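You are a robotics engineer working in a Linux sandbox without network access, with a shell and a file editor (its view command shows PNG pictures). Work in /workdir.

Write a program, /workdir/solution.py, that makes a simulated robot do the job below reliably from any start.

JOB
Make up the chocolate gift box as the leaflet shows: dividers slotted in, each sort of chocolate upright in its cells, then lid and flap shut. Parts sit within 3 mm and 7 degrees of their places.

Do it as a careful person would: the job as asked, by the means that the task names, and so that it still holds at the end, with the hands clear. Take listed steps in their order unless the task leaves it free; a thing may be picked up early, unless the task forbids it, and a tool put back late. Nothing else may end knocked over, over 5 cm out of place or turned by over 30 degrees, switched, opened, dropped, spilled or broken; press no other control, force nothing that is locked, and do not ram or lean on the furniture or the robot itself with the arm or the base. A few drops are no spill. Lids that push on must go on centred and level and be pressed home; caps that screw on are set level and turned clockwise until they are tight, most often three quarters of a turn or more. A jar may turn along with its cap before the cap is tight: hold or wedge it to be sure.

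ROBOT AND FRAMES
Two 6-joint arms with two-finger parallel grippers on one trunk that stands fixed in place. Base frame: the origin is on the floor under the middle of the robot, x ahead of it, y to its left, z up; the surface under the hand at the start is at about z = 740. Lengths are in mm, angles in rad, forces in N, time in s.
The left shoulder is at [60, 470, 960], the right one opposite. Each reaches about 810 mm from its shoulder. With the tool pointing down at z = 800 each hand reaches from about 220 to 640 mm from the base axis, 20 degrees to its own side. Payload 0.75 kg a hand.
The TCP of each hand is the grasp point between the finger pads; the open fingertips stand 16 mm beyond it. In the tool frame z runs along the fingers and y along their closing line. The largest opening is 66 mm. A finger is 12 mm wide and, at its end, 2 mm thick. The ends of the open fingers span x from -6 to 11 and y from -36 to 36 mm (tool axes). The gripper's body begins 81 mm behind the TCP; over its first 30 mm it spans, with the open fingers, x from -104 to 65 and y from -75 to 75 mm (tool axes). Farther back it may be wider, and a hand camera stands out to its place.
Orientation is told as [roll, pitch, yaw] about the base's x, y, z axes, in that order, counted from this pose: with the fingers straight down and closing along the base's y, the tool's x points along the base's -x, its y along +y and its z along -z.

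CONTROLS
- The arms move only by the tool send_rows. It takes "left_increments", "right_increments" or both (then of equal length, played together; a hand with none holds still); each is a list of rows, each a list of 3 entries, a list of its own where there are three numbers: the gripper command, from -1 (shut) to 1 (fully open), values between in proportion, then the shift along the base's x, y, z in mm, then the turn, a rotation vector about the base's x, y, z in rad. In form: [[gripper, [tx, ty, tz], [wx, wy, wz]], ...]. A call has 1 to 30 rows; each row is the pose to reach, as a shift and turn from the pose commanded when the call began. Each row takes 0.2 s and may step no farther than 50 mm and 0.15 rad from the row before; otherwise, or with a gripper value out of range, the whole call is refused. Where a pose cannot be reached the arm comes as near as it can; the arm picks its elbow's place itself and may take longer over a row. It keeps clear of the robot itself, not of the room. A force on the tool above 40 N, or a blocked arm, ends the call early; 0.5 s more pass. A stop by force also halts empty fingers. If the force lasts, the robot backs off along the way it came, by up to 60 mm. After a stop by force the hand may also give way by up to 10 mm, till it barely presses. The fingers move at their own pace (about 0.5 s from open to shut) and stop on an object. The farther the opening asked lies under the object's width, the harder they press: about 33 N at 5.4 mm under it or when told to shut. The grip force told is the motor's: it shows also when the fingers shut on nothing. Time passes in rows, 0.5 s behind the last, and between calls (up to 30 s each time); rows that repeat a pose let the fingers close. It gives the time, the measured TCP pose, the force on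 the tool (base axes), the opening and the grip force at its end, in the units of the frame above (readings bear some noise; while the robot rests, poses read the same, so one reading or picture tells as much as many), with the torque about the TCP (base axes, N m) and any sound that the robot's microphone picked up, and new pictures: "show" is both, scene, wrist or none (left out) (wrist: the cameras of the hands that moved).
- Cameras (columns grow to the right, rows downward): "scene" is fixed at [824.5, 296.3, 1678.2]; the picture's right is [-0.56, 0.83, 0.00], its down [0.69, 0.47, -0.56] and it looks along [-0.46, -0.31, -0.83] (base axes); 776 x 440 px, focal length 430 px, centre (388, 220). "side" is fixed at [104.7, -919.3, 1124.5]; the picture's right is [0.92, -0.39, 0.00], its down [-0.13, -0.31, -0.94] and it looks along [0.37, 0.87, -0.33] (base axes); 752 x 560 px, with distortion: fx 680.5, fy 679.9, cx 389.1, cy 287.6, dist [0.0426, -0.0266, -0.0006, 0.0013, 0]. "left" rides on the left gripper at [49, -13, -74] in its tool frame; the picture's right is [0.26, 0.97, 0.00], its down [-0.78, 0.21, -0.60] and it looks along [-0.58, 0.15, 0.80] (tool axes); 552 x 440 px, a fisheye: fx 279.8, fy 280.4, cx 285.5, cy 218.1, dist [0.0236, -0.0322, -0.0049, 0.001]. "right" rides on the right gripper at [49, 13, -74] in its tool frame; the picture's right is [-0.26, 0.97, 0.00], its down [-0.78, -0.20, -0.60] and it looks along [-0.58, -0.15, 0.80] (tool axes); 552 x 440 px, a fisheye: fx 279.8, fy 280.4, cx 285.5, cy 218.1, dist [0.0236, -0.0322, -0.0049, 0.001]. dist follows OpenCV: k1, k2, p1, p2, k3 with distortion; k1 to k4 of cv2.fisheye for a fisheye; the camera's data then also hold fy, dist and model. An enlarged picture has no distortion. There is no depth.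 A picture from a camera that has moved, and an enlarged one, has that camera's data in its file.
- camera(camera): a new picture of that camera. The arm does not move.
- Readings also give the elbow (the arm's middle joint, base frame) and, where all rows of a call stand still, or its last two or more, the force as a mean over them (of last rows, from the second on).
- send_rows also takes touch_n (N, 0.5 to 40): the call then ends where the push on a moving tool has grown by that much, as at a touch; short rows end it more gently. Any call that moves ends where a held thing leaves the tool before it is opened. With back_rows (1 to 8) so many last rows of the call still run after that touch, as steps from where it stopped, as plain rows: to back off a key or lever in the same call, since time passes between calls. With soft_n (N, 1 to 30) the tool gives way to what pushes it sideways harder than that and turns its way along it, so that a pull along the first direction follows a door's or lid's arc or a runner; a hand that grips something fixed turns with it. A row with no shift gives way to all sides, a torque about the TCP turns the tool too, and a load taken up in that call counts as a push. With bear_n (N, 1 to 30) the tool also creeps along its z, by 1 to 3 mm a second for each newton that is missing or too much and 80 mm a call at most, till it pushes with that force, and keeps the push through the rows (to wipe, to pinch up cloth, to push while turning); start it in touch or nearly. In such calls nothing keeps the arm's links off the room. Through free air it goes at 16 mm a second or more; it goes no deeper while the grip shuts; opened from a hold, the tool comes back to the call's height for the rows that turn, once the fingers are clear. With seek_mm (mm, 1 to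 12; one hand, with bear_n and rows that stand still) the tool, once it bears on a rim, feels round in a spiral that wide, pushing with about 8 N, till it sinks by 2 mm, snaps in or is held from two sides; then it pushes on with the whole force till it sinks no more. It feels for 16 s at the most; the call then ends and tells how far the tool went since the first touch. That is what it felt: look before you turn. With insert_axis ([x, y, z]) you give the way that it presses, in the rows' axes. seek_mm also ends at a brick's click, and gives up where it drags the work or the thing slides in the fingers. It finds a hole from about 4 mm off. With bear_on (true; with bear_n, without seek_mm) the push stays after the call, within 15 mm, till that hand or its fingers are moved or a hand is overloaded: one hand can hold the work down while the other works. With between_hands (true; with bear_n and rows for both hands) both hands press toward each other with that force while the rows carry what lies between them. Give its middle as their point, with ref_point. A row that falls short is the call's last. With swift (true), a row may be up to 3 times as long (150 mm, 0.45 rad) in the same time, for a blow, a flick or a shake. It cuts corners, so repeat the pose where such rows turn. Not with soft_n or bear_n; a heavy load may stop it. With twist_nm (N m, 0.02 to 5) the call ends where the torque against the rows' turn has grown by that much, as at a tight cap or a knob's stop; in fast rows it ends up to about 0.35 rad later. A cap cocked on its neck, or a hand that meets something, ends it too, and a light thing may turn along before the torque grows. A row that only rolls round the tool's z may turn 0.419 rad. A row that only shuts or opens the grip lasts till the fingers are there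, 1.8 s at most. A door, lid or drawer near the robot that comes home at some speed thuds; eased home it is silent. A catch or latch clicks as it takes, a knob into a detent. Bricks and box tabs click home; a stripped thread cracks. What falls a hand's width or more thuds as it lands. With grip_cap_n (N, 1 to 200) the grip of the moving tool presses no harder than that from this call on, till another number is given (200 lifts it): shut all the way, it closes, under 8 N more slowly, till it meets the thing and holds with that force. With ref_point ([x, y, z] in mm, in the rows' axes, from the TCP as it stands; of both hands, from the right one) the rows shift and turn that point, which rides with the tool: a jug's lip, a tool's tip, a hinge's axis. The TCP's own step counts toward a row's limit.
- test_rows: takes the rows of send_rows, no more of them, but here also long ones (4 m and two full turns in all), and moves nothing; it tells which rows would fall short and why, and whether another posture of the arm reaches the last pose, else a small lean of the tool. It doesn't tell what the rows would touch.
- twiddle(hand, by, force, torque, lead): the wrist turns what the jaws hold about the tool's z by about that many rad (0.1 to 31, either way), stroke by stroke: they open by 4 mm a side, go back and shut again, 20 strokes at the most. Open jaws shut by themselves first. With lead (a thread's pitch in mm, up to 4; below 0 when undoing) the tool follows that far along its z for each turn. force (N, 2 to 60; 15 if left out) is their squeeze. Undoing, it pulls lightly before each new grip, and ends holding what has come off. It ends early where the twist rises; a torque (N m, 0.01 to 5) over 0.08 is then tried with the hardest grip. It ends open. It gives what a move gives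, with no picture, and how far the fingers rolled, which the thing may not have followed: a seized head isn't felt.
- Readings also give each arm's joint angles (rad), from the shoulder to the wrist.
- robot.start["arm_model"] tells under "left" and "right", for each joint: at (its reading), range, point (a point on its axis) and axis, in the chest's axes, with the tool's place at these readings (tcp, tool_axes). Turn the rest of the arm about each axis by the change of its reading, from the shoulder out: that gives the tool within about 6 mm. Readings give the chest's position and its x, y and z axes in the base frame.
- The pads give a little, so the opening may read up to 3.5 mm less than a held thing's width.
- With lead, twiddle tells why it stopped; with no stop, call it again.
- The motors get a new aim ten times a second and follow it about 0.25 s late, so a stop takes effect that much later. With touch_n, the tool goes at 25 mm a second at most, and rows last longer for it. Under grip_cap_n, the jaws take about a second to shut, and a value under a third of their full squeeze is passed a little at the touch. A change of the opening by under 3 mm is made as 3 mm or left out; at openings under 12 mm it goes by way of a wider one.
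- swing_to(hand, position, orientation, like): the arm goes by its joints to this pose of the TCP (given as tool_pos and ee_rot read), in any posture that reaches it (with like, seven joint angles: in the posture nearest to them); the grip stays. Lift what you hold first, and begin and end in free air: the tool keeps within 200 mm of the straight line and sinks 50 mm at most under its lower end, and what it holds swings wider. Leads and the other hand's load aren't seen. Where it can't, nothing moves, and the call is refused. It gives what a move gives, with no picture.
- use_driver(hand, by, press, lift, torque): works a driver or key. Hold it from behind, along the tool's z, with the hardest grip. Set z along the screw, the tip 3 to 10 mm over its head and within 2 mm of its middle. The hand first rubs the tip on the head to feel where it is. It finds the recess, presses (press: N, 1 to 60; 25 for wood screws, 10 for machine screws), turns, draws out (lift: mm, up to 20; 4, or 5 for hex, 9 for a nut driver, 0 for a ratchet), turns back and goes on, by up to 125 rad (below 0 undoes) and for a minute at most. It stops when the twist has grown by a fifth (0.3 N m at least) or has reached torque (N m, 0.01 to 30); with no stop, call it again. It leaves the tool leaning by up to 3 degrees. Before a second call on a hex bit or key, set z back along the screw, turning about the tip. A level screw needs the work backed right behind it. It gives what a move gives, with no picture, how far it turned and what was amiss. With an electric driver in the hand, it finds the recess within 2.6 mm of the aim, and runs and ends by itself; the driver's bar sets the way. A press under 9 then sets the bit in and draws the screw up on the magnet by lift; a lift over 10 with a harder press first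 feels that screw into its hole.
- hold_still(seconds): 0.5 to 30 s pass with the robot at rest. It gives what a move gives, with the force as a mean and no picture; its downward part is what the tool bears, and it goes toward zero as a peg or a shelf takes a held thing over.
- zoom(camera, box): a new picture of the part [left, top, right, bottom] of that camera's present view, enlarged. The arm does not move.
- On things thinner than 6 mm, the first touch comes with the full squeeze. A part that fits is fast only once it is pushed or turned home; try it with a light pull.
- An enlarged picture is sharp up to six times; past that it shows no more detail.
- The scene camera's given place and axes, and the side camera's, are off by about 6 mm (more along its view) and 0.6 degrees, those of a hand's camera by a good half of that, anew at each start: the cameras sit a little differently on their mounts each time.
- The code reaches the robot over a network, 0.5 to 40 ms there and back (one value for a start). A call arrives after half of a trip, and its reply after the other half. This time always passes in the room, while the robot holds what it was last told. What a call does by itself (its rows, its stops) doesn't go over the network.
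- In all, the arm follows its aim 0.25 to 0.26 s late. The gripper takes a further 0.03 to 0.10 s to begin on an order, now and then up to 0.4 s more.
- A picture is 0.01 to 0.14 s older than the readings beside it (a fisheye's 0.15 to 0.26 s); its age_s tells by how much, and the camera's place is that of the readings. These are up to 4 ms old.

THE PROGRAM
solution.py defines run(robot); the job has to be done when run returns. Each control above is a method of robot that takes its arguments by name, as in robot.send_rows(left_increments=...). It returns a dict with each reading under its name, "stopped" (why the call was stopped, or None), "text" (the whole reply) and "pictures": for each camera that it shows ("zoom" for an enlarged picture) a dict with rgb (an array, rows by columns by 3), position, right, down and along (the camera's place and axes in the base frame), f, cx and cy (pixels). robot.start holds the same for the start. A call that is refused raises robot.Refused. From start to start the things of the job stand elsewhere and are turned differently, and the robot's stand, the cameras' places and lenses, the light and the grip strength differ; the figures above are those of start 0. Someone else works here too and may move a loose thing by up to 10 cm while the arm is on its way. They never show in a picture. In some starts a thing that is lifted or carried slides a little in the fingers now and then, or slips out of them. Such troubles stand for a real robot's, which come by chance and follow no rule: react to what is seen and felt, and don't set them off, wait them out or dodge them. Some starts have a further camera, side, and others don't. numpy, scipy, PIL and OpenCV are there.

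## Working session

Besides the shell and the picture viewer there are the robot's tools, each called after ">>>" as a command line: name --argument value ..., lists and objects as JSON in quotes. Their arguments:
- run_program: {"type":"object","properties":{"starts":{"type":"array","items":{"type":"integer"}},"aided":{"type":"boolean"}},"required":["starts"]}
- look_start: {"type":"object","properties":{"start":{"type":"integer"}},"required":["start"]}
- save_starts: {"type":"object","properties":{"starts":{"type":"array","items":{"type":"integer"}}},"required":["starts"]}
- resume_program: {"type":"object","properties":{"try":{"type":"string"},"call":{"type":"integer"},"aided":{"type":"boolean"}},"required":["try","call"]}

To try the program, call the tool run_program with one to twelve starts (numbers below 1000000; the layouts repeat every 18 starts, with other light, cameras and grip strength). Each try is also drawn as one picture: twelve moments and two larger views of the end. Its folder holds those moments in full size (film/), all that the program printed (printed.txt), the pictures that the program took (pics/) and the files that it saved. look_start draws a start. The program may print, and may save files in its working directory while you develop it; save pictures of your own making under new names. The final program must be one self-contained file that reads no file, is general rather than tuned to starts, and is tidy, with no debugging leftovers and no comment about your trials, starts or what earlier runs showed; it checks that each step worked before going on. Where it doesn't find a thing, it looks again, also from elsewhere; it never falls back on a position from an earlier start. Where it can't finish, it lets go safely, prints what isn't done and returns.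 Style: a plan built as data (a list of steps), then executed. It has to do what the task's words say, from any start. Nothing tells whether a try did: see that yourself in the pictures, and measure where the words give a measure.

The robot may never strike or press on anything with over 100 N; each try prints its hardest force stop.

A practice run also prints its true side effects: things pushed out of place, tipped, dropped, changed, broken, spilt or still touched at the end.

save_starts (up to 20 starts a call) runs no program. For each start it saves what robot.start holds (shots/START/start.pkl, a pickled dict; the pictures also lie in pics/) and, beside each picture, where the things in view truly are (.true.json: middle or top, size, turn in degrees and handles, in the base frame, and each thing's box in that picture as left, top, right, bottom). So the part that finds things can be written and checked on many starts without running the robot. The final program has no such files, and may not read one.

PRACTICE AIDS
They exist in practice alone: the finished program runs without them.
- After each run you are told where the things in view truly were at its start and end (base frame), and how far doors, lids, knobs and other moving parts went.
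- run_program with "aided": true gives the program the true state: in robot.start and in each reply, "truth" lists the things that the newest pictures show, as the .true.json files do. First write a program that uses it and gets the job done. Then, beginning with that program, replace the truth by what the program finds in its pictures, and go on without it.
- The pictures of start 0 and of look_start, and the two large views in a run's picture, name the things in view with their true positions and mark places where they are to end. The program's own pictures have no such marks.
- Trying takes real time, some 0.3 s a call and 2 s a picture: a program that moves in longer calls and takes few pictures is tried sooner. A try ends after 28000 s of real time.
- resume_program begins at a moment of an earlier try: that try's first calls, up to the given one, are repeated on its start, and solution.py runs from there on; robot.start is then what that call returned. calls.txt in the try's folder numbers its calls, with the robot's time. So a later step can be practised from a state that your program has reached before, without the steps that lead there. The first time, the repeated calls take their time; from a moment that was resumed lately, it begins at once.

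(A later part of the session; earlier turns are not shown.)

```bash
cd /workdir && sed -n 900,1380p solution.py
```

```text
        window = np.clip(seen[:, :2] / np.maximum(seen[:, 2:], 1), [-1.05, -1.3], [1.05, 0.75])
        corners = np.array(list(product(*np.transpose([window.min(0) - 0.03, window.max(0) + 0.03]))))
        focal, centre, size = self.fisheye
        far = np.maximum(norm(corners, axis=1, keepdims=True), 1e-6)
        corners = (corners / far * np.arctan(far) * focal + centre).reshape(2, 2, 2)
        low, high = [corners[0, :, 0].max(), corners[:, 0, 1].max()], [corners[1, :, 0].min(), corners[:, 1, 1].min()]
        half = np.maximum(np.subtract(high, low) / 2, 30)
        middle = np.clip(np.add(low, high) / 2, half, size - half)
        reply = self.robot.zoom(camera=self.name, box=np.r_[middle - half, middle + half].round().tolist())
        view = View(reply["pictures"]["zoom"], self.pose @ self.lens, self.tint)
        for shape in self.shapes()[:9]:
            view.hide(carry(inv(self.lens), shape))
        view.hidden = cv2.dilate(view.hidden, np.ones((5, 5), np.uint8))
        return view

    def find_lens(self):
        """Measures where the camera sits, from the outline of the open fingertips."""
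        view = self.look(carry(self.pose, [[x, y, 10] for x in (-25, 25) for y in (-60, 60)]))

        def find(poses, reach):
            tips = [outline(view, poses[0], finger_corners(side, self.width, FINGER[:2])) for side in (-1, 1)]
            points, pixels, normals = map(np.vstack, zip(*tips))
            free = points[:, 2] > FINGER[1, 0] + 0.01
            return [find_edges(view, view.light, points[free], pixels[free], normals[free], reach, 0.06)]

        def place(x):
            return [inv(shifted(self.lens, x))]

        shift, _, found = fit(place, find, [5, 5, 5], [40, 30] + narrowing(25))
        if share_agreeing(found, place(shift)) < 0.6:
            raise Trouble(f"the {self.name} fingertips don't stand out in the picture")
        self.lens = shifted(self.lens, shift)

    def find_tint(self, view):
        """Measures the table's colour: it is the bluest thing around, the box apart."""
        x, y, _ = np.moveaxis(view.plan(TABLE), -1, 0)
        around = (x > 220) & (x < 560) & (abs(y) < 400) & (view.hidden == 0) & (view.tone < 0.25) & (view.light > 0.55)
        bluest = around & (view.tone > np.percentile(view.tone[around], 70))
        self.tint = self.tint + np.median(view.chroma[bluest], 0)


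# ------------------------------------------------------------------ what is known of the table

BOARD_TOP, BOARD_HALF = TABLE + 15, np.array([112.0, 137.0])      # the tray and the rack are alike
PLINTH = np.array([[-200, -700, TABLE], [200, 700, 836]])       # the robot's own base
LEAFLET_FOOT = 540.0


@dataclass(eq=False)
class Divider:
    kind: str
    pose: np.ndarray

    def hull(self, margin=0.5):
        half = DIVIDER_HALF[self.kind]
        return block_corners(np.array([[-half, -SKIN, 0], [half, SKIN, DIVIDER_HIGH]]) + [[-margin], [margin]])


@dataclass
class Bench:
    box: np.ndarray = None
    lid: float = LID_OPEN
    flap: float = 0.0
    seated: list = field(default_factory=list)          # numbers of the slots that hold a divider
    dividers: list = field(default_factory=list)        # those not in the box yet
    chocolates: list = field(default_factory=list)      # those not in their cells yet
    packed: dict = field(default_factory=dict)          # cell -> chocolate, posed in the box's frame
    filled: list = field(default_factory=list)          # cells in which a chocolate was let go
    boards: list = field(default_factory=list)          # the poses of tray and rack
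    misses: list = field(default_factory=list)          # places where picking a chocolate failed
    phantoms: list = field(default_factory=list)        # places where a close look showed none after all

    def in_box(self, point):
        return (abs(carry(inv(self.box), point)[:2]) < [HALF_X, HALF_Y]).all()

    def parts(self):
        """The box with its dividers, then lid and flap, in the box's frame."""
        return ([(BOX, np.eye(4))] + [(DIVIDERS[SLOTS[k][0]], SLOTS[k][1]) for k in self.seated]
                + [(LID, lid_pose(self.lid)), (FLAP, flap_pose(self.lid, self.flap))])

    def placed_chocolates(self):
        """Each chocolate with its pose in the base frame."""
        return ([(each, each.pose) for each in self.chocolates]
                + [(each, self.box @ each.pose) for each in self.packed.values()])

    def covers(self, box, eye, point):
        """The corners of those parts of the box, and of chocolates in it, that may hide a point from an eye."""
        shapes = []
        for model, pose in self.parts()[:-2]:
            ends = carry(inv(box @ pose), [eye, point])
            shapes += [carry(box @ pose, block_corners(block + [[-0.4], [0.4]])) for block in model.blocks
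                       if not ((ends < block[0] - 8).all(0) | (ends > block[1] + 6).all(0)).any()]
        return shapes + [carry(box @ each.pose, each.hull()) for each in self.packed.values()
                         if norm(carry(box, each.middle) - eye) < norm(point - eye)
                         and norm(carry(box, each.middle) - point) > 15]

    def supports(self, point, doubt=0.0):
        """The heights of what may lie under a point that is known only so well: table, board or box."""
        tops = [(pose, BOARD_HALF) for pose in self.boards] + [(shifted(self.box, FLOOR * UP), np.array([HALF_X, HALF_Y]))]
        outside = [(abs(carry(inv(pose), point)[:2]) - halves).max() for pose, halves in tops]
        return ([pose[2, 3] for (pose, _), far in zip(tops, outside) if far < doubt]
                + [TABLE] * int(min(outside) >= -doubt))

    def lid_blocks(self, angle):
        return [(self.box @ lid_pose(angle), np.array([[-HALF_X, -HALF_Y, 0], [HALF_X, HALF_Y, 4]]), False),
                (self.box @ flap_pose(angle, self.flap), FLAP.blocks[0], False)]

    def obstacles(self, without=()):
        """Blocks and cylinders: (pose, low and high corner, whether round)."""
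        found = [(np.eye(4), PLINTH, False)]
        found += [(pose, np.array([[*-BOARD_HALF, -15], [*BOARD_HALF, 0]]), False) for pose in self.boards]
        found += [(pose, np.array([[-RADIUS, -RADIUS, 0], [RADIUS, RADIUS, HEIGHT[each.sort]]]), True)
                  for each, pose in self.placed_chocolates() if each not in without]
        dividers = [(each.kind, each.pose) for each in self.dividers if each not in without]
        if self.box is None:
            found.append((np.eye(4), np.array([[200, -300, TABLE], [700, 450, TABLE + 195]]), False))
        elif "box" not in without:
            dividers += [(SLOTS[k][0], self.box @ SLOTS[k][1]) for k in self.seated]
            found += [(self.box, block, False) for block in BOX.blocks if "walls" not in without]
            if "lid" not in without:
                found += self.lid_blocks(self.lid)
        return found + [(pose, np.array([[-DIVIDER_HALF[kind], -SKIN, 0], [DIVIDER_HALF[kind], SKIN, DIVIDER_HIGH]]), False)
                        for kind, pose in dividers]


def count_near(places, point):
    return sum(norm((point - place)[:2]) < 22 for place in places)


def distances(obstacles, points, horizon):
    """The signed distance from each point to the nearest obstacle, up to the horizon."""
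    nearest = np.full(len(points), horizon)
    for pose, block, is_round in obstacles:
        corners = carry(pose, block_corners(block))
        near = np.flatnonzero(((points > corners.min(0) - horizon) & (points < corners.max(0) + horizon)).all(1))
        local, half = abs(carry(inv(pose), points[near]) - block.mean(0)), np.ptp(block, axis=0) / 2
        over = np.stack([norm(local[:, :2], axis=1), local[:, 2]], 1) - half[1:] if is_round else local - half
        nearest[near] = np.minimum(nearest[near], norm(np.maximum(over, 0), axis=1) + np.minimum(over.max(1), 0))
    return nearest


def clearance(obstacles, poses, balls, table=TABLE, foot=None):
    """For each tool pose, how far the balls stay from obstacles, table and leaflet."""
    centres = carry(poses, balls[:, :3])
    gaps = distances(obstacles, centres.reshape(-1, 3), max(70.0, 28 + balls[:, 3].max())).reshape(centres.shape[:2])
    foot = np.maximum(LEAFLET_FOOT, poses[:, :1, 3] + 35 if foot is None else foot)
    leaflet = 0.87 * (foot + 0.55 * (centres[..., 2] - TABLE) - centres[..., 0])
    return (np.minimum(np.minimum(gaps, leaflet), centres[..., 2] - table) - balls[:, 3]).min(1)


# ------------------------------------------------------------------ moving and looking

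LOOKING_TURNS = np.array([tool_turn(yaw, pitch) for yaw in np.radians(np.arange(0, 360, 15))
                          for pitch in np.arange(-1.0, 1.01, 0.1)])


class Worker:
    """Both hands, and what they know of the table."""

    def __init__(self, robot):
        self.left, self.right = self.hands = Hand(robot, "left"), Hand(robot, "right")
        self.bench = Bench()

    def other(self, hand):
        return self.right if hand is self.left else self.left

    def obstacles(self, hand, without=()):
        other = self.other(hand)
        return self.bench.obstacles(without) + ([] if "hand" in without else other.blocks(other.pose))

    def rate(self, hand, poses, balls, without=(), least=2.0, ample=12.0):
        """The cost of tool poses: low with room for the joints and the gripper, endless without."""
        cost = np.full(len(poses), np.inf)
        q = hand.joints_for(poses)
        slack = np.minimum(q - JOINT_LOW, JOINT_HIGH - q)
        able = np.flatnonzero(slack.min(1) > 0)
        if len(able):
            gap = clearance(self.obstacles(hand, without), poses[able], balls)
            tight = np.maximum(1 - slack[able] / [0.2, 0.15, 0.4, 0.2, 0.2, 0.2], 0) ** 2
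            cramped = np.maximum((ample - gap) / (ample - least), 0) ** 2
            cost[able] = np.where(gap >= least, 2 * tight.sum(1) + 3 * cramped + 0.1 * abs(q[able, 5]), np.inf)
        return cost

    def rate_grips(self, hand, tools, opening, thing, least, ample):
        """The cost of poses for gripping or setting down a thing, the room to draw back and to rise counted in."""
        without, balls = [thing, "hand"], gripper_balls(opening + 10)
        cost = self.rate(hand, tools, gripper_balls(opening), without, least, ample)
        able = np.isfinite(cost)
        if able.any():
            gaps = [clearance(self.obstacles(hand, without), poses, balls[balls[:, 2] < -10])
                    for poses in (tools[able] @ flat(0, 0, -42), shifted(tools[able], 30 * UP))]
            cost[able] += np.maximum(3 - np.min(gaps, 0), 0)
        return cost

    def raised(self, hand, pose, height):
        """Joints for a pose lifted to a height, and drawn in as far as the arm's reach asks."""
        pose = shifted(pose, UP * max(height - pose[2, 3], 0))
        wrist = pose[:3, 3] - HAND * pose[:3, 2] - hand.shoulder
        excess = max(norm(wrist[:2]) - np.sqrt(575 ** 2 - wrist[2] ** 2), 0)
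        return np.clip(hand.joints_for(shifted(pose, -excess * unit(wrist * [1, 1, 0]))), JOINT_LOW, JOINT_HIGH)

    def routes(self, hand, goal):
        """Ways to a goal as joint paths: plain ones first, the shortest ahead, then ones by chance places."""
        def path_through(stops):
            path = [hand.joints]
            for stop in stops + [hand.joints_for(goal)]:
                a, count = path[-1], int(np.ceil(abs((stop - path[-1]) * [23, 23, 19, 10.5, 10.5, 8.4]).max() - 0.01))
                path += [a + (stop - a) * k / count for k in range(1, count + 1)]

        start, front = hand.pose, frame(tool_turn(-0.7 * hand.side), [270, 230 * hand.side, 0])
        plain = [path_through([])]
        for height in (815, 850, 900, 960, 1010):
            first, middle, last = (self.raised(hand, pose, max(height, 850 * (pose is front))) for pose in (start, front, goal))
            middle[5] = (first[5] + last[5]) / 2
            plain += [path_through([first, last]), path_through([first, middle, last])]
        yield from sorted(plain, key=len)
        chance = np.random.default_rng(0)
        for _ in range(120):
            ends = [shifted(pose, chance.normal([0, 0, 35], [40, 40, 15])) for pose in (start, goal)]
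            heights = 0, chance.uniform(820, 1000)
            yield path_through([self.raised(hand, ends[k], heights[level]) for k, level in ((0, 0), (0, 1), (1, 1), (1, 0))])

    def travel(self, hand, goal):
        """Takes the first way that keeps clear of everything known, or else the clearest.

        The margin grows with the distance from the way's ends, as a moving arm strays from its path.
        """
        obstacles, balls = self.obstacles(hand), hand.balls()
        if hand.adrift and clearance(obstacles, hand.pose[None], balls)[0] > 10:
            hand.anchor()
        best, least = None, np.inf
        for tried, path in enumerate(self.routes(hand, goal)):
            if least < 2 or least < 6 and tried > 10:
                break
            fine = np.vstack([path[:1]] + [a + (b - a) * [[1 / 3], [2 / 3], [1]] for a, b in zip(path, path[1:])])
            poses = hand.pose_at(fine)
            gaps = clearance(obstacles, poses, balls)
            run = np.r_[0, np.cumsum(norm(np.diff(poses[:, :3, 3], axis=0), axis=1))]
            margin = np.minimum(26, np.minimum(gaps[0] + run / 8, gaps[-1] + (run[-1] - run) / 8))
            short = ((margin - gaps) / np.maximum(margin / 14, 1)).max()
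            if short < least:
                best, least = path, short
        if least > 10:
            raise Trouble(f"the {hand.name} hand has no clear way")
        if len(best) > 1:
            hand.follow(best[1:])

    def backed_off(self, hand, pose, distance):
        """A pose drawn back along the fingers, or straight up where the arm can't do that."""
        back = pose @ flat(0, 0, -distance)
        return back if hand.slack(back) > -0.02 else hand.pose_at(self.raised(hand, pose, pose[2, 3] + distance))

    def let_go(self, hand, opening, lift):
        hand.grip(opening, rows=5)
        hand.take(None)
        hand.move(shifted(hand.pose, 14 * UP), shifted(hand.pose, lift * UP), step=8)

    def park(self, hand):
        goal = frame(tool_turn(0.1 * hand.side), [300, 480 * hand.side, 940])
        if norm((hand.pose - goal)[:3, 3]) > 60:
            self.travel(hand, goal)

    def viewpoint(self, hand, point, distance, slant=0.0, azimuth=None, roll=0.0, reserved=()):
        """A tool pose that sees a point past the fingers, as near to the wanted direction as can be.

        It keeps clear of the poses that are reserved for the other hand.
        """
        if azimuth is None:
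            azimuth = np.arctan2(*(point - hand.shoulder)[1::-1])
        wanted = about(2, azimuth) @ about(1, -slant) @ -UP
        turns = np.tile(LOOKING_TURNS, (3, 1, 1))
        ranges = np.repeat([distance, distance * 1.2, distance * 1.5], len(LOOKING_TURNS))
        sights = turns @ CLEAR_VIEW
        poses = frame(turns, point - sights * ranges[:, None] - turns @ hand.lens[:3, 3])
        cost = (6 * np.arccos(np.clip(sights @ wanted, -1, 1)) + 3 * (ranges / distance - 1)
                + 0.8 * abs(wrap(hand.joints_for(poses)[:, 5] - roll)))
        cost[hand.slack(poses) <= 0] = np.inf
        few = np.argsort(cost)[:150]
        cost = cost[few] + self.rate(hand, poses[few], hand.balls(), least=12, ample=30)
        for pose in reserved:
            cost += np.maximum(22 - clearance(self.other(hand).blocks(pose), poses[few], hand.balls()), 0) ** 2 / 30
        if not np.isfinite(cost.min()):
            raise Trouble(f"the {hand.name} hand finds no place to look from")
        return poses[few[cost.argmin()]]

    def look(self, hand, points):
        view = hand.look(points)
        other = self.other(hand)
        for shape in other.shapes():
            middle = shape.mean(0)
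            view.hide(carry(inv(view.pose) @ other.pose, shape + 4 * np.sign(shape - middle)))
        return view

    def look_down(self, hand, point, radius, distance, **direction):
        self.travel(hand, self.viewpoint(hand, np.array(point, float), distance, **direction))
        return self.look(hand, point + block_corners(np.array([[-radius, -radius, 0], [radius, radius, 0]])))

    # -------------------------------------------------------------- seeing the box

    def look_at_box(self, hand):
        reach = np.array([[-HALF_X - 14, -HALF_Y - 14, 0], [HALF_X + 14, HALF_Y + 14, RIM + 25]])
        return self.look(hand, carry(self.bench.box, block_corners(reach)))

    def fit_box(self, view, guess, off):
        """The box's pose as this picture shows it, and the share of its edges that agree."""
        start = inv(view.pose) @ guess
        parts = self.bench.parts()
        view = view.without([carry(guess @ each.pose, each.hull(1.5)) for each in self.bench.packed.values()]
                            + [carry(hand.pose @ hand.hold, hand.held.hull(2))
                               for hand in self.hands if hand.held not in (None, "box")])
        rigid = len(parts) - 2 * (self.bench.lid > 0)

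        def place(x):
            box = start @ nudge(x)
            return [box @ pose for _, pose in parts]

        def find(poses, reach):
            return all_edges(view, [(model, pose) for (model, _), pose in zip(parts, poses)], reach, rigid)

        x, _, found = fit(place, find, [off] * 3 + [off / 200] * 3, narrowing(off * view.focal / start[2, 3].clip(80)))
        walls = share_agreeing(found[:1], place(x)) if self.bench.lid else 1
        return guess @ nudge(x), min(walls + 0.15, share_agreeing(found, place(x)))

    def search_box(self, view, around, within):
        fits = [self.fit_box(view, guess, 14) for guess in box_guesses(view, around, within)]
        return next((pose for pose, share in fits if share > 0.6), None)

    def see_box(self, view, off=6.0, guess=None):
        """The box's pose as the arm that took this picture has to aim for it."""
        guess, fits = self.bench.box if guess is None else guess, []
        for x, y, wider in ((0, 0, 1), (7, 7, 1.3), (-7, -7, 1.3), (7, -7, 1.3), (-7, 7, 1.3), (0, 0, 3)):
            fits.append(self.fit_box(view, guess @ flat(x, y, 0), off * wider))
            if fits[-1][1] > 0.8:
                break
        box, share = max(fits, key=lambda each: each[1])
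        if share < 0.6:
            raise Trouble("the box isn't where it was")
        self.bench.box = levelled(box)
        return box

    def find_box(self):
        for hand, point in ((self.left, (420, 80)), (self.right, (400, 0)), (self.left, (330, 200)),
                            (self.right, (350, -150)), (self.left, (520, 150))):
            self.park(self.other(hand))
            view = self.look_down(hand, (*point, TABLE), 280, 320, slant=0.25)
            box = self.search_box(view, point, 200)
            if box is not None:
                self.bench.box = levelled(box)
                return
        raise Trouble("the box is nowhere to be seen")

    # -------------------------------------------------------------- calibration

    def measure_fingers(self):
        for hand in self.hands:
            hand.anchor()
        for hand in self.hands:
            for x in (380, 450, 320):
                self.travel(hand, frame(tool_turn(0, -0.1), [x, 380 * hand.side, 980]))
                try:
                    hand.find_lens()
                    break
                except Trouble as trouble:
                    print(trouble)
            else:
                raise Trouble(f"the {hand.name} camera's place can't be measured")

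    def calibrate(self):
        """Finds each joint's offset from views of the box in several postures; one view may be a misfit.

        The left arm looks first and last, so that it shows if the box has moved meanwhile.
        """
        postures, sightings = [(0.3, 0, 300), (0.1, 1.5, 240), (0.8, 0, 280), (0.2, -1.5, 240)], []
        self.left.doubt = self.right.doubt = 20.0
        for hand, (slant, roll, distance) in [*product([self.left], postures[:2]), *product([self.right], postures),
                                              *product([self.left], postures[2:])]:
            self.park(self.other(hand))
            self.travel(hand, self.viewpoint(hand, self.bench.box[:3, 3], distance, slant, roll=roll))
            view = self.look(hand, self.bench.box[:3, 3] + block_corners(np.outer([-1, 1], [150, 150, 0])))
            if roll == 0 and slant < 0.5:
                hand.find_tint(view)
            box, share = self.fit_box(view, self.bench.box, 14)
            box = box if share > 0.6 else self.search_box(view, self.bench.box[:3, 3], 110)
            if box is not None:
                sightings.append((hand, hand.joints, inv(hand.pose) @ box))
                misses = self.fit_joints(sightings)
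        if len(sightings) > 6 and misses.max() > 3.5:
            del sightings[misses.max(1).argmax()]
        if len(sightings) < 6 or self.fit_joints(sightings).max() > 6:
            raise Trouble("the views of the box don't agree")
        self.left.doubt = self.right.doubt = 0.0

    def fit_joints(self, sightings):
        def misses(x):
            box = inv(flat(x[0], x[1], TABLE, x[2]))
            bias = dict(zip(self.hands, x[3:].reshape(2, 6)))
            return np.array([six_of(box @ forward(hand.shoulder, joints + bias[hand]) @ seen) / ([1.5] * 3 + [0.008] * 3)
                             for hand, joints, seen in sightings])

        start = np.r_[self.bench.box[:2, 3], yaw_of(self.bench.box), self.left.bias, self.right.bias]
        x = least_squares(lambda x: np.r_[misses(x).ravel(), x[3:] / 0.025], start, x_scale="jac").x
        self.bench.box = flat(x[0], x[1], TABLE, x[2])
        self.left.bias, self.right.bias = x[3:].reshape(2, 6)
        return abs(misses(x))


# ------------------------------------------------------------------ surveying the table

# Where to look: hand, point of the table, slant from straight down, and bearing of the sight.
SURVEY = [("right", 560, -130, 0.6, 0), ("right", 560, -370, 0.55, 0), ("right", 330, -370, 0.3, 0),
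          ("right", 330, -130, 0.25, 0), ("right", 330, -90, 0.75, 1.2), ("left", 330, 370, 0.5, np.pi),
          ("left", 440, 370, 0.6, 0), ("left", 580, 330, 0.7, 0), ("left", 540, 130, 0.6, 0),
          ("left", 320, 160, 0.3, 0), ("left", 330, -250, 0.8, -1.3)]
RAIL = solid([[[-55, -7, 0], [55, 7, 8]]], [PLAIN], [])


def mosaic(views, image_of, height):
    """Points of a level plane, 2 mm apart, and what the best view of each shows there; zero where none does."""
    x, y = np.meshgrid(np.arange(205, 800, 2.0), np.arange(-640, 680, 2.0))
    points = np.stack([x, y, np.full_like(x, height)], -1)
    values, nearest = np.zeros(x.shape, np.float32), np.full(x.shape, 560.0)
    for view in views:
        seen = carry(inv(view.pose), points.reshape(-1, 3)).reshape(points.shape)
        pixels, far = view.pixel(seen), norm(seen, axis=-1) ** 1.5 / np.sqrt(view.pose[2, 3] - height)
        better = view.clear(pixels) & (seen[..., 2] > 50) & (far < nearest)
        values[better], nearest[better] = sample(np.float32(image_of(view)), pixels)[better], far[better]
    return points, values


def find_boards(views):
    """The poses of the tray, on the right, and the rack, on the left. Both have a wooden border."""
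    points, wood = mosaic(views, lambda view: ramp(view.yellow, 0.02, 0.22) * (view.ruddy < 0.42), BOARD_TOP)
    wood, steps = cv2.copyMakeBorder(wood, *[90] * 4, cv2.BORDER_CONSTANT), np.arange(-180, 181, 2.0)
    around, boards = np.stack(np.meshgrid(steps, steps), -1), {}
    for yaw in np.radians(np.arange(-90, 90, 1.5)):
        outside = (abs(around @ about(2, yaw)[:2, :2]) - BOARD_HALF).max(-1)
        border = np.float32(np.sign(outside) * (abs(outside) < 9))
        scores = -cv2.matchTemplate(wood, border, cv2.TM_CCORR) / (border < 0).sum()
        for side in (-1, 1):
            likely = np.where((side * (points[..., 1] - 80) > 0) & (abs(points[..., 1]) < 560), scores, 0)
            if likely.max() > boards.get(side, [0.15])[0]:
                boards[side] = likely.max(), flat(*points.reshape(-1, 3)[likely.argmax()], yaw)
    if len(boards) < 2:
        raise Trouble("the tray or the rack is not in sight")
    return [pose for _, pose in boards.values()]


def fit_divider(view, divider, off):
    """A standing divider's pose as this picture shows it, set upright, and the share of its edges that agree."""
    start = inv(view.pose) @ divider.pose
    x, _, found = fit(lambda x: [start @ nudge(x)],
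                      lambda poses, reach: [solid_edges(view, DIVIDERS[divider.kind], poses[0], reach, [(RAIL, poses[0])])],
                      [off, off, 3, 0.07, 0.02, off / 120], narrowing(off * view.focal / start[2, 3].clip(80)))
    pose = divider.pose @ nudge(x)
    return levelled(pose @ flat(0, 0, DIVIDER_HIGH / 2), pose[2, 3]), share_agreeing(found, [start @ nudge(x)])


def find_dividers(bench, views):
    """Standing dividers, told by their gold faces. Part of a long one may pass for a short one, so the long come first."""
    sightings, found = [], []
    for view in views:
        points, gold = mosaic([view], lambda view: (view.yellow > 0.95) & (view.ruddy < 0.36), BOARD_TOP + 12)
        gold = ndimage.binary_opening(gold > 0.5)
        labels, count = ndimage.label(ndimage.binary_dilation(gold, iterations=2))
        for patch in (points[gold & (labels == label)] for label in range(1, count + 1)):
            middle, sizes, angle = cv2.minAreaRect(patch[:, :2].astype(np.float32))
            kind = min(DIVIDER_HALF, key=lambda kind: abs(2 * DIVIDER_HALF[kind] - max(sizes)))
            guess = flat(*middle, bench.supports(patch.mean(0))[0], np.radians(angle + 90 * (sizes[1] > sizes[0])))
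            ends = carry(guess, [[side * (max(sizes) / 2 + 8), 0, 16] for side in (-1, 1)])
            if abs(2 * DIVIDER_HALF[kind] - max(sizes)) < 18 and len(patch) > 100 and view.clear(view.spot(ends)).all():
                pose, share = fit_divider(view, Divider(kind, guess), 6)
                sightings.append((share + 0.15 * (kind == "long"), Divider(kind, pose)))
    for merit, new in sorted(sightings, key=lambda sighting: -sighting[0]):
        if merit > 0.5 and all((abs(carry(inv(old.pose), new.pose[:3, 3])[:2]) > [90, 22]).any() for old in found):
            found.append(new)
    return found


def find_chocolates(bench, views):
    """Loose chocolates, the surest first. The other views tell whether one near a board's edge is on it or behind it."""
```

```bash
cd /workdir && sed -n 1380,1850p solution.py
```

```text
    """Loose chocolates, the surest first. The other views tell whether one near a board's edge is on it or behind it."""
    def plain_in(view, each):
        sight = each.middle - view.pose[:3, 3]
        return unit(sight)[2] < -0.4 and view.clear(view.spot(carry(each.pose, each.hull()))).mean() > 0.6

    evidence, sightings, found = {view: colour_evidence(view) for view in views}, [], []
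    for view in views:
        for mark, top in product(chocolate_marks(view, evidence[view]), (TABLE, BOARD_TOP)):
            place = np.r_[view.ground(view.spot(mark), top + 14)[:2], top]
            if top not in bench.supports(place, 14) or np.median(sample(view.light, view.spot(lathed((25, 0)) + place))) < 0.45:
                continue
            score, each = match_chocolate(view, evidence[view], rest_guesses([place]), 12)[0]
            if score > 0.2 and plain_in(view, each) and each.middle[0] > 200 and top in bench.supports(each.middle, 9):
                share = fit_chocolate(view, each, [3, 3, 3, 0.03, 0.03, 0.2])[1]
                if share > max(0.55, 1 - score):
                    scores = [match_chocolate(other, evidence[other], [each], 3)[0][0] for other in views if plain_in(other, each)]
                    sureness = share * np.clip(scores, -0.05, 0.9).sum() * 0.2 ** count_near(bench.phantoms, each.middle)
                    sightings.append((sureness, unit(each.middle - view.pose[:3, 3]), each))
    for _, sight, each in sorted(sightings, key=lambda sighting: -sighting[0]):
        gaps = [each.middle - other.middle for other in found]
        if all(norm(gap[:2]) > 23 and norm(np.cross(gap, sight)) > 14 for gap in gaps):
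            found.append(each)
    return found


def sidestep(attempt):
    """A shift along x and y, so that each further attempt looks from other places."""
    return 35 * min(attempt, 1) * about(2, 2.4 * attempt)[:2, 0]


def survey(work, attempt=0):
    """Looks over the table, and notes the boards, the dividers and the chocolates that are still loose."""
    bench, views = work.bench, []
    dx, dy = sidestep(attempt)
    for name, x, y, slant, azimuth in SURVEY:
        hand = getattr(work, name)
        work.park(work.other(hand))
        hand.opening = OPEN
        view = work.look_down(hand, (x + dx, y + dy, TABLE), 180, 330, slant=slant, azimuth=azimuth + dy / 100)
        view.hide(carry(inv(view.pose) @ bench.box, block_corners(np.array([[-93, -73, 0], [93, 73, RIM]]))))
        views.append(view)
    bench.boards = bench.boards or find_boards(views)
    bench.dividers = find_dividers(bench, views)
    bench.chocolates = find_chocolates(bench, views)[:len(CELLS) - len(bench.packed)]


# ------------------------------------------------------------------ drawing the box near

def grip_pose(tips, yaw, lean=0.0):
    """The tool pose with its fingertips at a point."""
    return frame(tool_turn(yaw, lean), tips) @ flat(0, 0, -TIP)


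# The box as balls: its bottom with the room that the flap needs to swing, and the open lid.
BOX_BALLS = np.vstack([balls_along([loop(HALF_X - 5, HALF_Y - 5, 5)] + [[[-82, y, 5], [82, y, 5]] for y in (-80, -32, 0, 32)], 5, 18),
                       balls_along([carry(lid_pose(LID_OPEN), loop(HALF_X, HALF_Y + 15, 0) - np.array([0, 15, 0]))], 5, 35)])
WALL_GRIPS = [grip_pose(tips, yaw + flip, lean)
              for tips, yaw in (([-83.7, 3, 20], np.pi / 2), ([83.7, 3, 20], np.pi / 2), ([12, -63.5, 20], 0))
              for flip in (0, np.pi) for lean in (0, -0.3, 0.3)]


def place_costs(work, places):
    """How badly each place suits the box. Both arms have to reach it, and need room at the flap and at the chocolates."""
    def beyond(hand, points, reach):
        return np.maximum(norm(carry(places, points)[..., :2] - hand.shoulder[:2], axis=-1).max(1) - reach, 0)

    corners = carry(places, loop(HALF_X, HALF_Y, 0))[..., 0].min(1)
    front = carry(places, [[0, -HALF_Y, 0]])[:, 0, 0] - 150 * np.maximum(places[:, 0, 1] - 0.7, 0)
    gap = clearance(work.bench.obstacles(["box"]), places, BOX_BALLS, table=0, foot=0)
    loose = carry(inv(places), np.reshape([each.middle for each in work.bench.chocolates], (-1, 3)))[..., :2]
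    room = norm(np.maximum(abs(loose - [0, 35]) - [HALF_X, HALF_Y + 35], 0), axis=-1).min(1, initial=99) - RADIUS
    cost = ((beyond(work.right, [place for _, place in CELLS], 560) / 35) ** 2
            + (beyond(work.left, [pose[:3, 3] for _, pose in SLOTS], 550) / 20) ** 2
            + (wrap(np.arctan2(places[:, 1, 0], places[:, 0, 0]) + 0.85) / 0.4) ** 2
            + (np.maximum(275 - front, 0) / 12) ** 2 + 4 * (np.maximum(35 - gap, 0) / 25) ** 2
            + 4 * (np.maximum(40 - room, 0) / 25) ** 2)
    return np.where((gap > 9) & (corners > 222), cost, np.inf)


def box_path(work, hand, grip, goal):
    """Poses of the box on a clear way to the goal, for one grip; or None."""
    start = work.bench.box
    obstacles = work.obstacles(hand, ["box"])
    balls = np.vstack([BOX_BALLS, np.c_[carry(grip, BODY[:, :3]), BODY[:, 3]]])
    foot = carry(start, loop(HALF_X, HALF_Y, 0))[:, 0].max() + 25
    least = wrap(yaw_of(goal) - yaw_of(start))
    for swing, lift, lag in product((least, least - 2 * np.pi * np.sign(least)), (22, 38, 52), (1, 2, 0.5)):
        steps = np.linspace(0, 1, int(max(abs(swing) / 0.06, norm(goal[:2, 3] - start[:2, 3]) / 9, 1)) + 2)
        places = start[:3, 3] + np.outer(steps ** max(1 / lag, 1), goal[:3, 3] - start[:3, 3]) + lift * UP
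        path = frame(about(2, yaw_of(start) + swing * steps ** max(lag, 1)), places)
        if hand.slack(path @ grip).min() > 0 and abs(np.diff(hand.joints_for(path @ grip), axis=0)).max() < 0.6:
            gaps = clearance(obstacles, path[::2], balls, foot=foot)
            if (gaps > np.minimum(gaps[0] + 40 * steps[::2], 16) - 1).all():
                return path
    return None


def plan_carry(work):
    """The hand, grip and way that take the box to the best place within reach; None if it stands well."""
    start = work.bench.box
    places = np.array([flat(x, y, TABLE, yaw) for x in range(320, 441, 12) for y in range(-40, 221, 12)
                       for yaw in np.radians([*range(-80, -15, 10), *range(0, 280, 40)])])
    costs = place_costs(work, places)
    present = place_costs(work, start[None])[0]
    if present < costs.min() + 1.5:
        return None
    grips = [(work.rate(hand, (start @ grip)[None], hand.balls(26), ["walls", "hand"], least=5)[0]
              + 3 * abs(grip[1, 3] < -40) + 10 * (1 + grip[2, 2]), hand, grip)
             for hand, grip in product(work.hands, WALL_GRIPS) if hand.held is None]
    options = []
    for cost, hand, grip in grips:
        if np.isfinite(cost):
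            total = cost + np.where((hand.slack(places @ grip) > 0.04) & (costs < present - 1), 3 * costs, np.inf)
            options += [(total[k], hand, grip, places[k]) for k in np.argsort(total)[:12] if np.isfinite(total[k])]
    for _, hand, grip, goal in sorted(options, key=lambda option: option[0])[:80]:
        path = box_path(work, hand, grip, goal)
        if path is not None and clearance(work.obstacles(hand, ["box"]), (goal @ grip)[None], hand.balls(26))[0] > 6:
            return hand, grip, path
    if present > 12:
        raise Trouble("the box can't be brought within reach of both arms")
    return None


def carry_box(work, hand, grip, path):
    bench = work.bench
    work.park(work.other(hand))
    hand.grip(26)
    work.travel(hand, shifted(bench.box @ grip, 42 * UP))
    planned = bench.box
    box = work.see_box(work.look_at_box(hand))
    if norm(six_of(inv(planned) @ box) / [1, 1, 2, 1, 1, 0.01]) > 20:
        return
    hand.settle(shifted(box @ grip, 24 * UP), across=1.5, along=3, angle=0.03)
    hand.settle(box @ grip, across=1.5, along=1.5, angle=0.03, tries=3)
    hand.grip(0, cap=14, rows=7)
    hand.take("box", inv(grip))
    if not 4 < hand.width < 10:
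        work.let_go(hand, 26, 42)
        raise Trouble("the fingers missed the box's wall")
    rise = (box[2, 3] - TABLE) * UP
    hand.move(*shifted(path @ grip, rise), step=16, learn=False)
    bench.box = levelled(path[-1])
    hand.settle(shifted(bench.box @ grip, rise), across=2, along=1.5, angle=0.03, tries=3)
    work.let_go(hand, 22, 42)
    work.see_box(work.look_at_box(hand))


def draw_box_near(work):
    for _ in range(5):
        for hand in work.hands:
            work.park(hand)
        plan = plan_carry(work)
        if plan is None:
            return
        carry_box(work, *plan)
    raise Trouble("the box doesn't come to stand where both arms reach it")


# ------------------------------------------------------------------ dividers

DIVIDER_GRIP = 13.0         # the fingertips' height over a divider's lower edge


def divider_balls(kind):
    half = DIVIDER_HALF[kind] - 3
    return balls_along([[[-half, 0, z], [half, 0, z]] for z in (3, 19)], 3, 14)


def choose_divider_grip(work, hand, slot):
    """The divider and the grip on it that suit both the place where it stands and its slot."""
    kind, place = SLOTS[slot]
    grips = np.array([grip_pose([0, 0, DIVIDER_GRIP + 4 * abs(lean)], yaw, lean)
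                      for yaw in (0, np.pi) for lean in (0, -0.15, 0.15, -0.3, 0.3, -0.45, 0.45)])
    balls = hand.balls(10)
    leaning = 6 * np.arccos(-grips[:, 2, 2])
    setting = np.min([work.rate(hand, work.bench.box @ place @ flat(0, 0, 0, flip) @ grips, balls, ["hand"], ample=8)
                      for flip in (0, np.pi)], 0)
    options = [(cost + norm(each.pose[:2, 3] - hand.shoulder[:2]) / 200, each, grip)
               for each in work.bench.dividers if each.kind == kind
               for cost, grip in zip(leaning + setting + work.rate_grips(hand, each.pose @ grips, 26, each, 2, 8), grips)]
    cost, divider, grip = min(options, key=lambda option: option[0], default=(np.inf, None, None))
    if not np.isfinite(cost):
        raise Trouble(f"no {kind} divider is within reach")
    return divider, grip


def pick_divider(work, hand, slot):
    divider, grip = choose_divider_grip(work, hand, slot)
    hand.opening = 26
    aside = unit((hand.shoulder - divider.pose[:3, 3]) @ divider.pose[:3, 1] * divider.pose[:3, 1])
    work.travel(hand, shifted(divider.pose @ grip, 62 * UP + 68 * aside))
    half = DIVIDER_HALF[divider.kind] + 15
    view = work.look(hand, carry(divider.pose, block_corners(np.array([[-half, -25, 0], [half, 25, 25]]))))
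    pose, share = fit_divider(view, divider, 9)
    if share < 0.5:
        raise Trouble(f"the {divider.kind} divider isn't where it was")
    hand.move(shifted(pose @ grip, 30 * UP))
    hand.settle(shifted(pose @ grip, 16 * UP), across=1.5, along=3, tries=3)
    for grip in (grip, shifted(grip, 3 * UP)):
        hand.settle(pose @ grip, angle=0.02)
        hand.grip(0, cap=20, rows=7)
        if hand.width < 6:
            break
        hand.grip(26, rows=5)
    else:
        work.let_go(hand, 26, 36)
        raise Trouble("the fingers closed on something thicker than a divider")
    work.bench.dividers.remove(divider)
    hand.take(divider, inv(grip), divider_balls(divider.kind))
    hand.move(shifted(hand.pose, 14 * UP), step=7, learn=False)
    hand.move(shifted(hand.pose, 30 * UP))


def fit_held_divider(work, hand, views, boxes, hold, off):
    """Fits the box in both pictures and the divider's pose in the hand: (boxes, hold, share of agreeing edges)."""
    models, poses = zip((DIVIDERS[hand.held.kind], None), *work.bench.parts())
    rigid = len(models) - 2

    def place(x):
        seen = [box @ nudge(six) for box, six in zip(boxes, x.reshape(3, 6))]
        held = inv(seen[1]) @ hand.pose @ hold @ nudge(x[12:])
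        first, second = [[inv(view.pose) @ box @ pose for pose in (held, *poses[1:])] for view, box in zip(views, seen)]
        return first[:rigid] + second[:rigid] + [first, second]

    def find(placed, reach):
        return [edges for view, scene in zip(views, placed[-2:])
                for edges in all_edges(view, list(zip(models, scene)), reach, rigid)]

    spread = np.r_[[1, 1, 1, 0.005, 0.005, 0.005], off * np.array([0.7, 0.7, 0.5, 0.002, 0.002, 0.003]),
                   off * np.array([1, 0.15, 1, 0.002, 0.01, 0.003])]
    x, _, found = fit(place, find, spread, narrowing(5 * off))
    return ([box @ nudge(six) for box, six in zip(boxes, x.reshape(3, 6))], hold @ nudge(x[12:]),
            share_agreeing(found[::rigid], place(x)[::rigid]))


def see_held_divider(work, hand, boxes, far=False):
    """Looks with both cameras and corrects the divider's pose in the hand.

    Takes and returns the box's pose as the watching and the holding arm see it. From close by the
    holding hand sees little of the box, so that pose is only refined.
    """
    if hand.width < 0.6:
        raise Trouble("the divider is not in the hand")
    views = [work.look_at_box(each) for each in (work.other(hand), hand)]
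    boxes = [work.see_box(views[0], guess=boxes[0]), work.see_box(views[1], guess=boxes[1]) if far else boxes[1]]
    fits = []
    for off, swing in [(2, 0), (6, 0), (6, 0.15), (6, -0.15), (6, 0.35), (6, -0.35)][far:]:
        fits.append(fit_held_divider(work, hand, views, boxes, nudge([0, 0, TIP, 0, swing, 0]) @ shifted(hand.hold, -TIP * UP), off))
        if fits[-1][2] > 0.75:
            break
    boxes, hold, share = max(fits, key=lambda each: each[2])
    if share < 0.55:
        raise Trouble("the divider isn't in the hand as it should be")
    hand.hold, work.bench.box = hold, levelled(boxes[1])
    return boxes


def divider_miss(kind, place, pose):
    """How far a divider is from a place (lengthwise, sideways, and in twist at its ends), and its higher end's height."""
    near, far = carry(inv(place) @ pose, [[side * DIVIDER_HALF[kind], 0, 0] for side in (-1, 1)])
    return np.r_[(near + far)[:2], far[1] - near[1]] / 2, max(near[2], far[2])


def facing_place(work, hand, slot):
    """A slot's pose in the box, turned the way round that suits the hand with its divider."""
    places = SLOTS[slot][1] @ frame(about(2, [0, np.pi]))
    tools = work.bench.box @ places @ inv(hand.hold)
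    cost = work.rate(hand, tools, gripper_balls(10), ["hand"], least=-2, ample=8)
    return places[(np.minimum(cost, 50) - hand.slack(tools)).argmin()]


def watch_box(work, hand, reserved):
    """Puts a hand's camera where it sees into the box from a front corner; returns the box's pose in that view."""
    box = work.bench.box
    hand.grip(OPEN)
    work.travel(hand, work.viewpoint(hand, box[:3, 3] + 25 * UP, 250, 0.95, yaw_of(box) + 2.25, reserved=reserved))
    watched, work.bench.box = work.see_box(work.look_at_box(hand)), box
    return watched


def insert_divider(work, hand, place):
    """Lowers a divider past the rim, into its slots and home. Where it is caught, it is aimed anew from above."""
    def goal(lift, lengthwise=0.0, sideways=0.0, twist=0.0):
        return boxes[1] @ place @ flat(lengthwise, sideways, lift, twist / DIVIDER_HALF[kind]) @ inv(hand.hold)

    kind, boxes, drift, pushes = hand.held.kind, [work.bench.box] * 2, np.zeros(3), 0
    boxes[0] = watch_box(work, work.other(hand), reserved=[goal(0), goal(52)])
    work.travel(hand, goal(52))
    for look in range(18):
        boxes = see_held_divider(work, hand, boxes, far=look == 0)
        miss, height = divider_miss(kind, boxes[1] @ place, hand.pose @ hand.hold)
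        hover, below = (35, 25.5) if height > 29 else (25.5, 14)
        if pushes and height < 0.9 + 0.5 * pushes:
            return work.let_go(hand, 12, 45)
        if pushes == 3:
            break
        if height < 19.5:
            pushes += 1
            lifts = np.linspace(height - 1, -2 * pushes, 12)
            hand.move(*(goal(lift, 0, 0.5 * np.sin(k * np.pi / 2)) for k, lift in enumerate(lifts)), learn=False)
        elif height > hover + 7:
            hand.settle(goal(hover), angle=0.012)
        elif height < hover - 2.5:
            drift += 0.5 * np.clip(miss, -2.5, 2.5)
            hand.move(goal(hover + 4))
            hand.settle(goal(hover), angle=0.012)
        else:
            hand.settle(goal(hover), across=0.7, angle=0.012, tries=5)
            hand.move(goal(below, *-drift), step=4, learn=False)
    raise Trouble("the divider doesn't go home in its slots")


def seat_divider(work, slot):
    hand = work.left
    if hand.held is None:
        pick_divider(work, hand, slot)
    insert_divider(work, hand, facing_place(work, hand, slot))
    work.bench.seated.append(slot)


# ------------------------------------------------------------------ packing chocolates
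# A chocolate is gripped across its axis. Its lean is the angle, about the closing line, from the
# fingers' line to its axis: zero when gripped from straight above its top. One that lies or stands
# on its head is gripped with the hand leaning one way and set down with it leaning the other way.

BEARING = 13.5              # where along the tool the pads bear on a chocolate
LEANS = np.radians(np.arange(-180, 180, 7.5))
SPINS = np.radians(np.arange(0, 360, 15))
SPUN = frame(about(2, SPINS))
DROPS = (2, 3.5, 5, 6.5, 8)  # how far over a cell's floor the fingers may let go, for want of room to open in it
OFF_CENTRE = 2.1            # how far from its cell's middle a chocolate may be seen to stand
STEP_COST = 7.0             # what one more grip is worth, against cramped poses


def chocolate_hold(lean, shallower=0.0):
    """The pose in the tool of a chocolate that is gripped with this lean."""
    rotation = about(1, np.pi - np.asarray(lean))
    height = np.interp(np.abs(lean), [0.4, 1.0, 2.0], [19.0, 17.0, 12.5])
    return frame(rotation, (BEARING + shallower) * UP - height[..., None] * rotation[..., 2])


def lean_of(hold):
    return np.arctan2(hold[0, 2], -hold[2, 2])


def askew(hold):
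    return abs(hold[1, 2]) > 0.25


def free_cell(bench, chocolate):
    """A cell for this sort that holds no other chocolate, or None. One that was filled before comes last."""
    others = [carry(inv(bench.box), each.middle) for each in bench.chocolates if each is not chocolate]
    return min((cell for cell, (sort, place) in enumerate(CELLS) if sort == chocolate.sort and cell not in bench.packed
                and all(abs(other - place)[:2].max() > 25 for other in others)), key=bench.filled.count, default=None)


def free_spots(work, hand, chocolate=None):
    """A few roomy places on the table or the tray where this hand can set a chocolate down and grip it anew.

    Where its cell is too far off for this hand, they are places that the other one reaches too.
    """
    bench = work.bench
    cell = chocolate and free_cell(bench, chocolate)
    too_far = cell is not None and norm((carry(bench.box, CELLS[cell][1]) - hand.shoulder)[:2]) > 670
    supports = [(x, y, bench.supports([x, y, TABLE], 28)) for x, y in product(range(280, 521, 20), range(-420, 421, 20))]
    spots = np.array([[x, y, tops[0]] for x, y, tops in supports
                      if tops == [TABLE] or tops == [BOARD_TOP] and y < bench.box[1, 3]])
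    standing = [(pose, block, is_round) for pose, block, is_round in bench.obstacles([chocolate]) if block[1, 2] > 0]
    room = np.min([distances(standing, spots + height * UP, 90.0) - spread for height, spread in ((15, 0), (70, 0), (130, 20))]
                  + [30 + distances(bench.obstacles([chocolate]), spots + 14 * UP, 90.0) + 60 * (spots[:, 2] > TABLE)], 0)
    stretch = [(norm(spots[:, :2] - each.shoulder[:2], axis=1) - 400) / 70 for each in (work.hands if too_far else [hand])]
    cost = np.square(stretch).max(0) + ((spots[:, 0] - 400) / 80) ** 2 + 0.004 * (90 - room) ** 2
    chosen, left_behind = [], [chocolate.pose[:3, 3]] if chocolate else []
    for spot in spots[np.argsort(cost)]:
        if len(chosen) < 3 and all(norm(spot - other) > 55 for other in chosen + left_behind):
            chosen.append(spot)
    return chosen


def ways_down(work, hand, chocolate, hold, spots):
    """The cheapest way to set down a chocolate that is held so: (cost, its pose there, its cell or None)."""
    lean, cell = lean_of(hold), free_cell(work.bench, chocolate)
    balls, ways = gripper_balls(30), [(np.inf, None, None)]

    def consider(cost, poses, cell=None):
        cost = cost + (work.rate_grips(hand, poses @ inv(hold), 34, chocolate, least=2, ample=10) if cell is None else
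                       work.rate(hand, poses @ inv(hold), balls, [chocolate, "hand"], least=0.6, ample=3))
        ways.append((cost.min(), poses[cost.argmin()], cell))

    foot = np.r_[chocolate.middle[:2], carry(chocolate.pose, chocolate.hull(0))[:, 2].min()]
    for spot in spots:                  # whatever the grip, it can be set down as it stood or lay
        consider(4 * STEP_COST, flat(*spot) @ SPUN @ shifted(chocolate.pose, -foot))
    if askew(hold):
        return min(ways, key=lambda way: way[0])
    if abs(lean) < 0.55 and cell is not None:
        seen_end_on = 2.5 * np.exp(-((lean - 0.48) / 0.2) ** 2)
        drops = np.repeat(DROPS, len(SPINS))
        poses = shifted(np.tile(work.bench.box @ flat(*CELLS[cell][1]) @ SPUN, (len(DROPS), 1, 1)), np.outer(drops, UP))
        consider(4 * lean ** 2 + seen_end_on + 0.3 * drops, poses, cell)
    for spot in spots:
        for tilt, steps in ((0, 1), (np.pi / 2, 2)):
            for short in (0, 0.2, 0.35):
                pitch = abs(lean) - tilt - short
                if abs(pitch) < 0.95 and (short == 0 or pitch > 0.45):
                    rotation = about(1, -np.sign(lean) * (tilt + short)) @ turn_onto(
                        about(1, lean - np.pi) @ hold[:3, 2], UP) @ about(1, lean - np.pi) @ hold[:3, :3]
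                    lowest = (chocolate.hull(0) @ rotation.T)[:, 2].min()
                    poses = flat(*spot) @ SPUN @ frame(rotation, -10 * rotation[:, 2] * [1, 1, 0] - lowest * UP)
                    cost = STEP_COST * steps + 15 * short ** 2 + 2 * pitch ** 2
                    if tilt:
                        cost = cost + next_grip_cost(work, hand, chocolate, spot, poses[:, :3, 2], balls)
                    consider(cost, poses)
    return min(ways, key=lambda way: way[0])


def lying_turn(axis):
    """The rotation of a lying chocolate whose y axis is level."""
    return about(2, np.arctan2(axis[..., 1], axis[..., 0])) @ about(1, np.pi / 2)


def next_grip_cost(work, hand, chocolate, spot, axes, balls):
    """For each direction in which a chocolate could lie on a spot, the cost of the grip that rights it."""
    turns = lying_turn(axes)
    poses = frame(turns, spot + RADIUS * UP - 12 * turns[..., 2])
    return np.min([work.rate(hand, poses @ flat(0, 0, 0, spin) @ inv(chocolate_hold(lean)), balls, [chocolate, "hand"], ample=6)
                   for spin in (0, np.pi) for lean in (-0.85, 0.85)], 0)


def turning_cost(hand, tools, loyalty):
    """What it costs to turn the hand to these poses. A wide turn asks for a new look, and costs the loyalty."""
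    angles = np.arccos(np.clip(((tools[:, :3, :3] * hand.pose[:3, :3]).sum((1, 2)) - 1) / 2, -1, 1))
    return 0.3 * angles + loyalty * (angles > 0.28)


def plan_grip(work, chocolate, hands, loyalty=0):
    """The cheapest grip on a chocolate, its way down counted in: (cost, hand, tool pose, hold, opening)."""
    pose = chocolate.pose
    if abs(chocolate.axis[2]) < 0.7:
        across = unit(np.cross(UP, chocolate.axis))
        pose = frame(np.stack([np.cross(across, chocolate.axis), across, chocolate.axis], 1), pose[:3, 3])
    best = (np.inf,) + (None,) * 4
    for hand in hands:
        spots, onward = free_spots(work, hand, chocolate), {}
        for opening, shallower, least, penalty in ((44, 0, 2.5, 0), (35, 0, 1, 3), (31, 1.5, 0, 8)):
            if best[0] < penalty + STEP_COST * round(np.arccos(np.clip(chocolate.axis[2], -1, 1)) / (np.pi / 2)) + 2:
                break
            holds = chocolate_hold(LEANS, shallower)
            tools = (pose @ SPUN)[None] @ inv(holds)[:, None]
            fair = (tools[..., 2, 2] < -0.52) & (abs(tools[..., 2, 1]) < 0.55)
            cost = np.full(fair.shape, np.inf)
            cost[fair] = (work.rate_grips(hand, tools[fair], opening, chocolate, least, least + 6)
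                          + penalty + 8 * tools[fair][:, 2, 1] ** 2 + 3 * (1 + tools[fair][:, 2, 2])
                          + turning_cost(hand, tools[fair], loyalty))
            for k in np.flatnonzero(cost.min(1) < best[0]):
                if k not in onward:
                    onward[k] = ways_down(work, hand, chocolate, holds[k], spots)[0]
                if cost[k].min() + onward[k] < best[0]:
                    best = cost[k].min() + onward[k], hand, tools[k, cost[k].argmin()], holds[k], opening
    if best[0] < 6 * STEP_COST:
        return best
    return min(best, plan_any_grip(work, chocolate, hands, loyalty), key=lambda plan: plan[0])


def plan_any_grip(work, chocolate, hands, loyalty):
    """A grip from any side, for a chocolate that is too hemmed in or too far off to be gripped across its axis."""
    turns = np.array([tool_turn(yaw, lean) for yaw in np.radians(np.arange(0, 360, 5)) for lean in np.linspace(-0.95, 0.95, 21)])
    along = np.minimum(abs(turns[:, :, 1] @ chocolate.axis), 1)
    widths = 2 * RADIUS * np.sqrt(1 - along ** 2) + HEIGHT[chocolate.sort] * along
    best = (np.inf,) + (None,) * 4
    for hand, opening, short in product(hands, (43, 37, 32), (0, 4, 7)):
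        tools = frame(turns, chocolate.middle) @ flat(0, 0, -BEARING - short)
```

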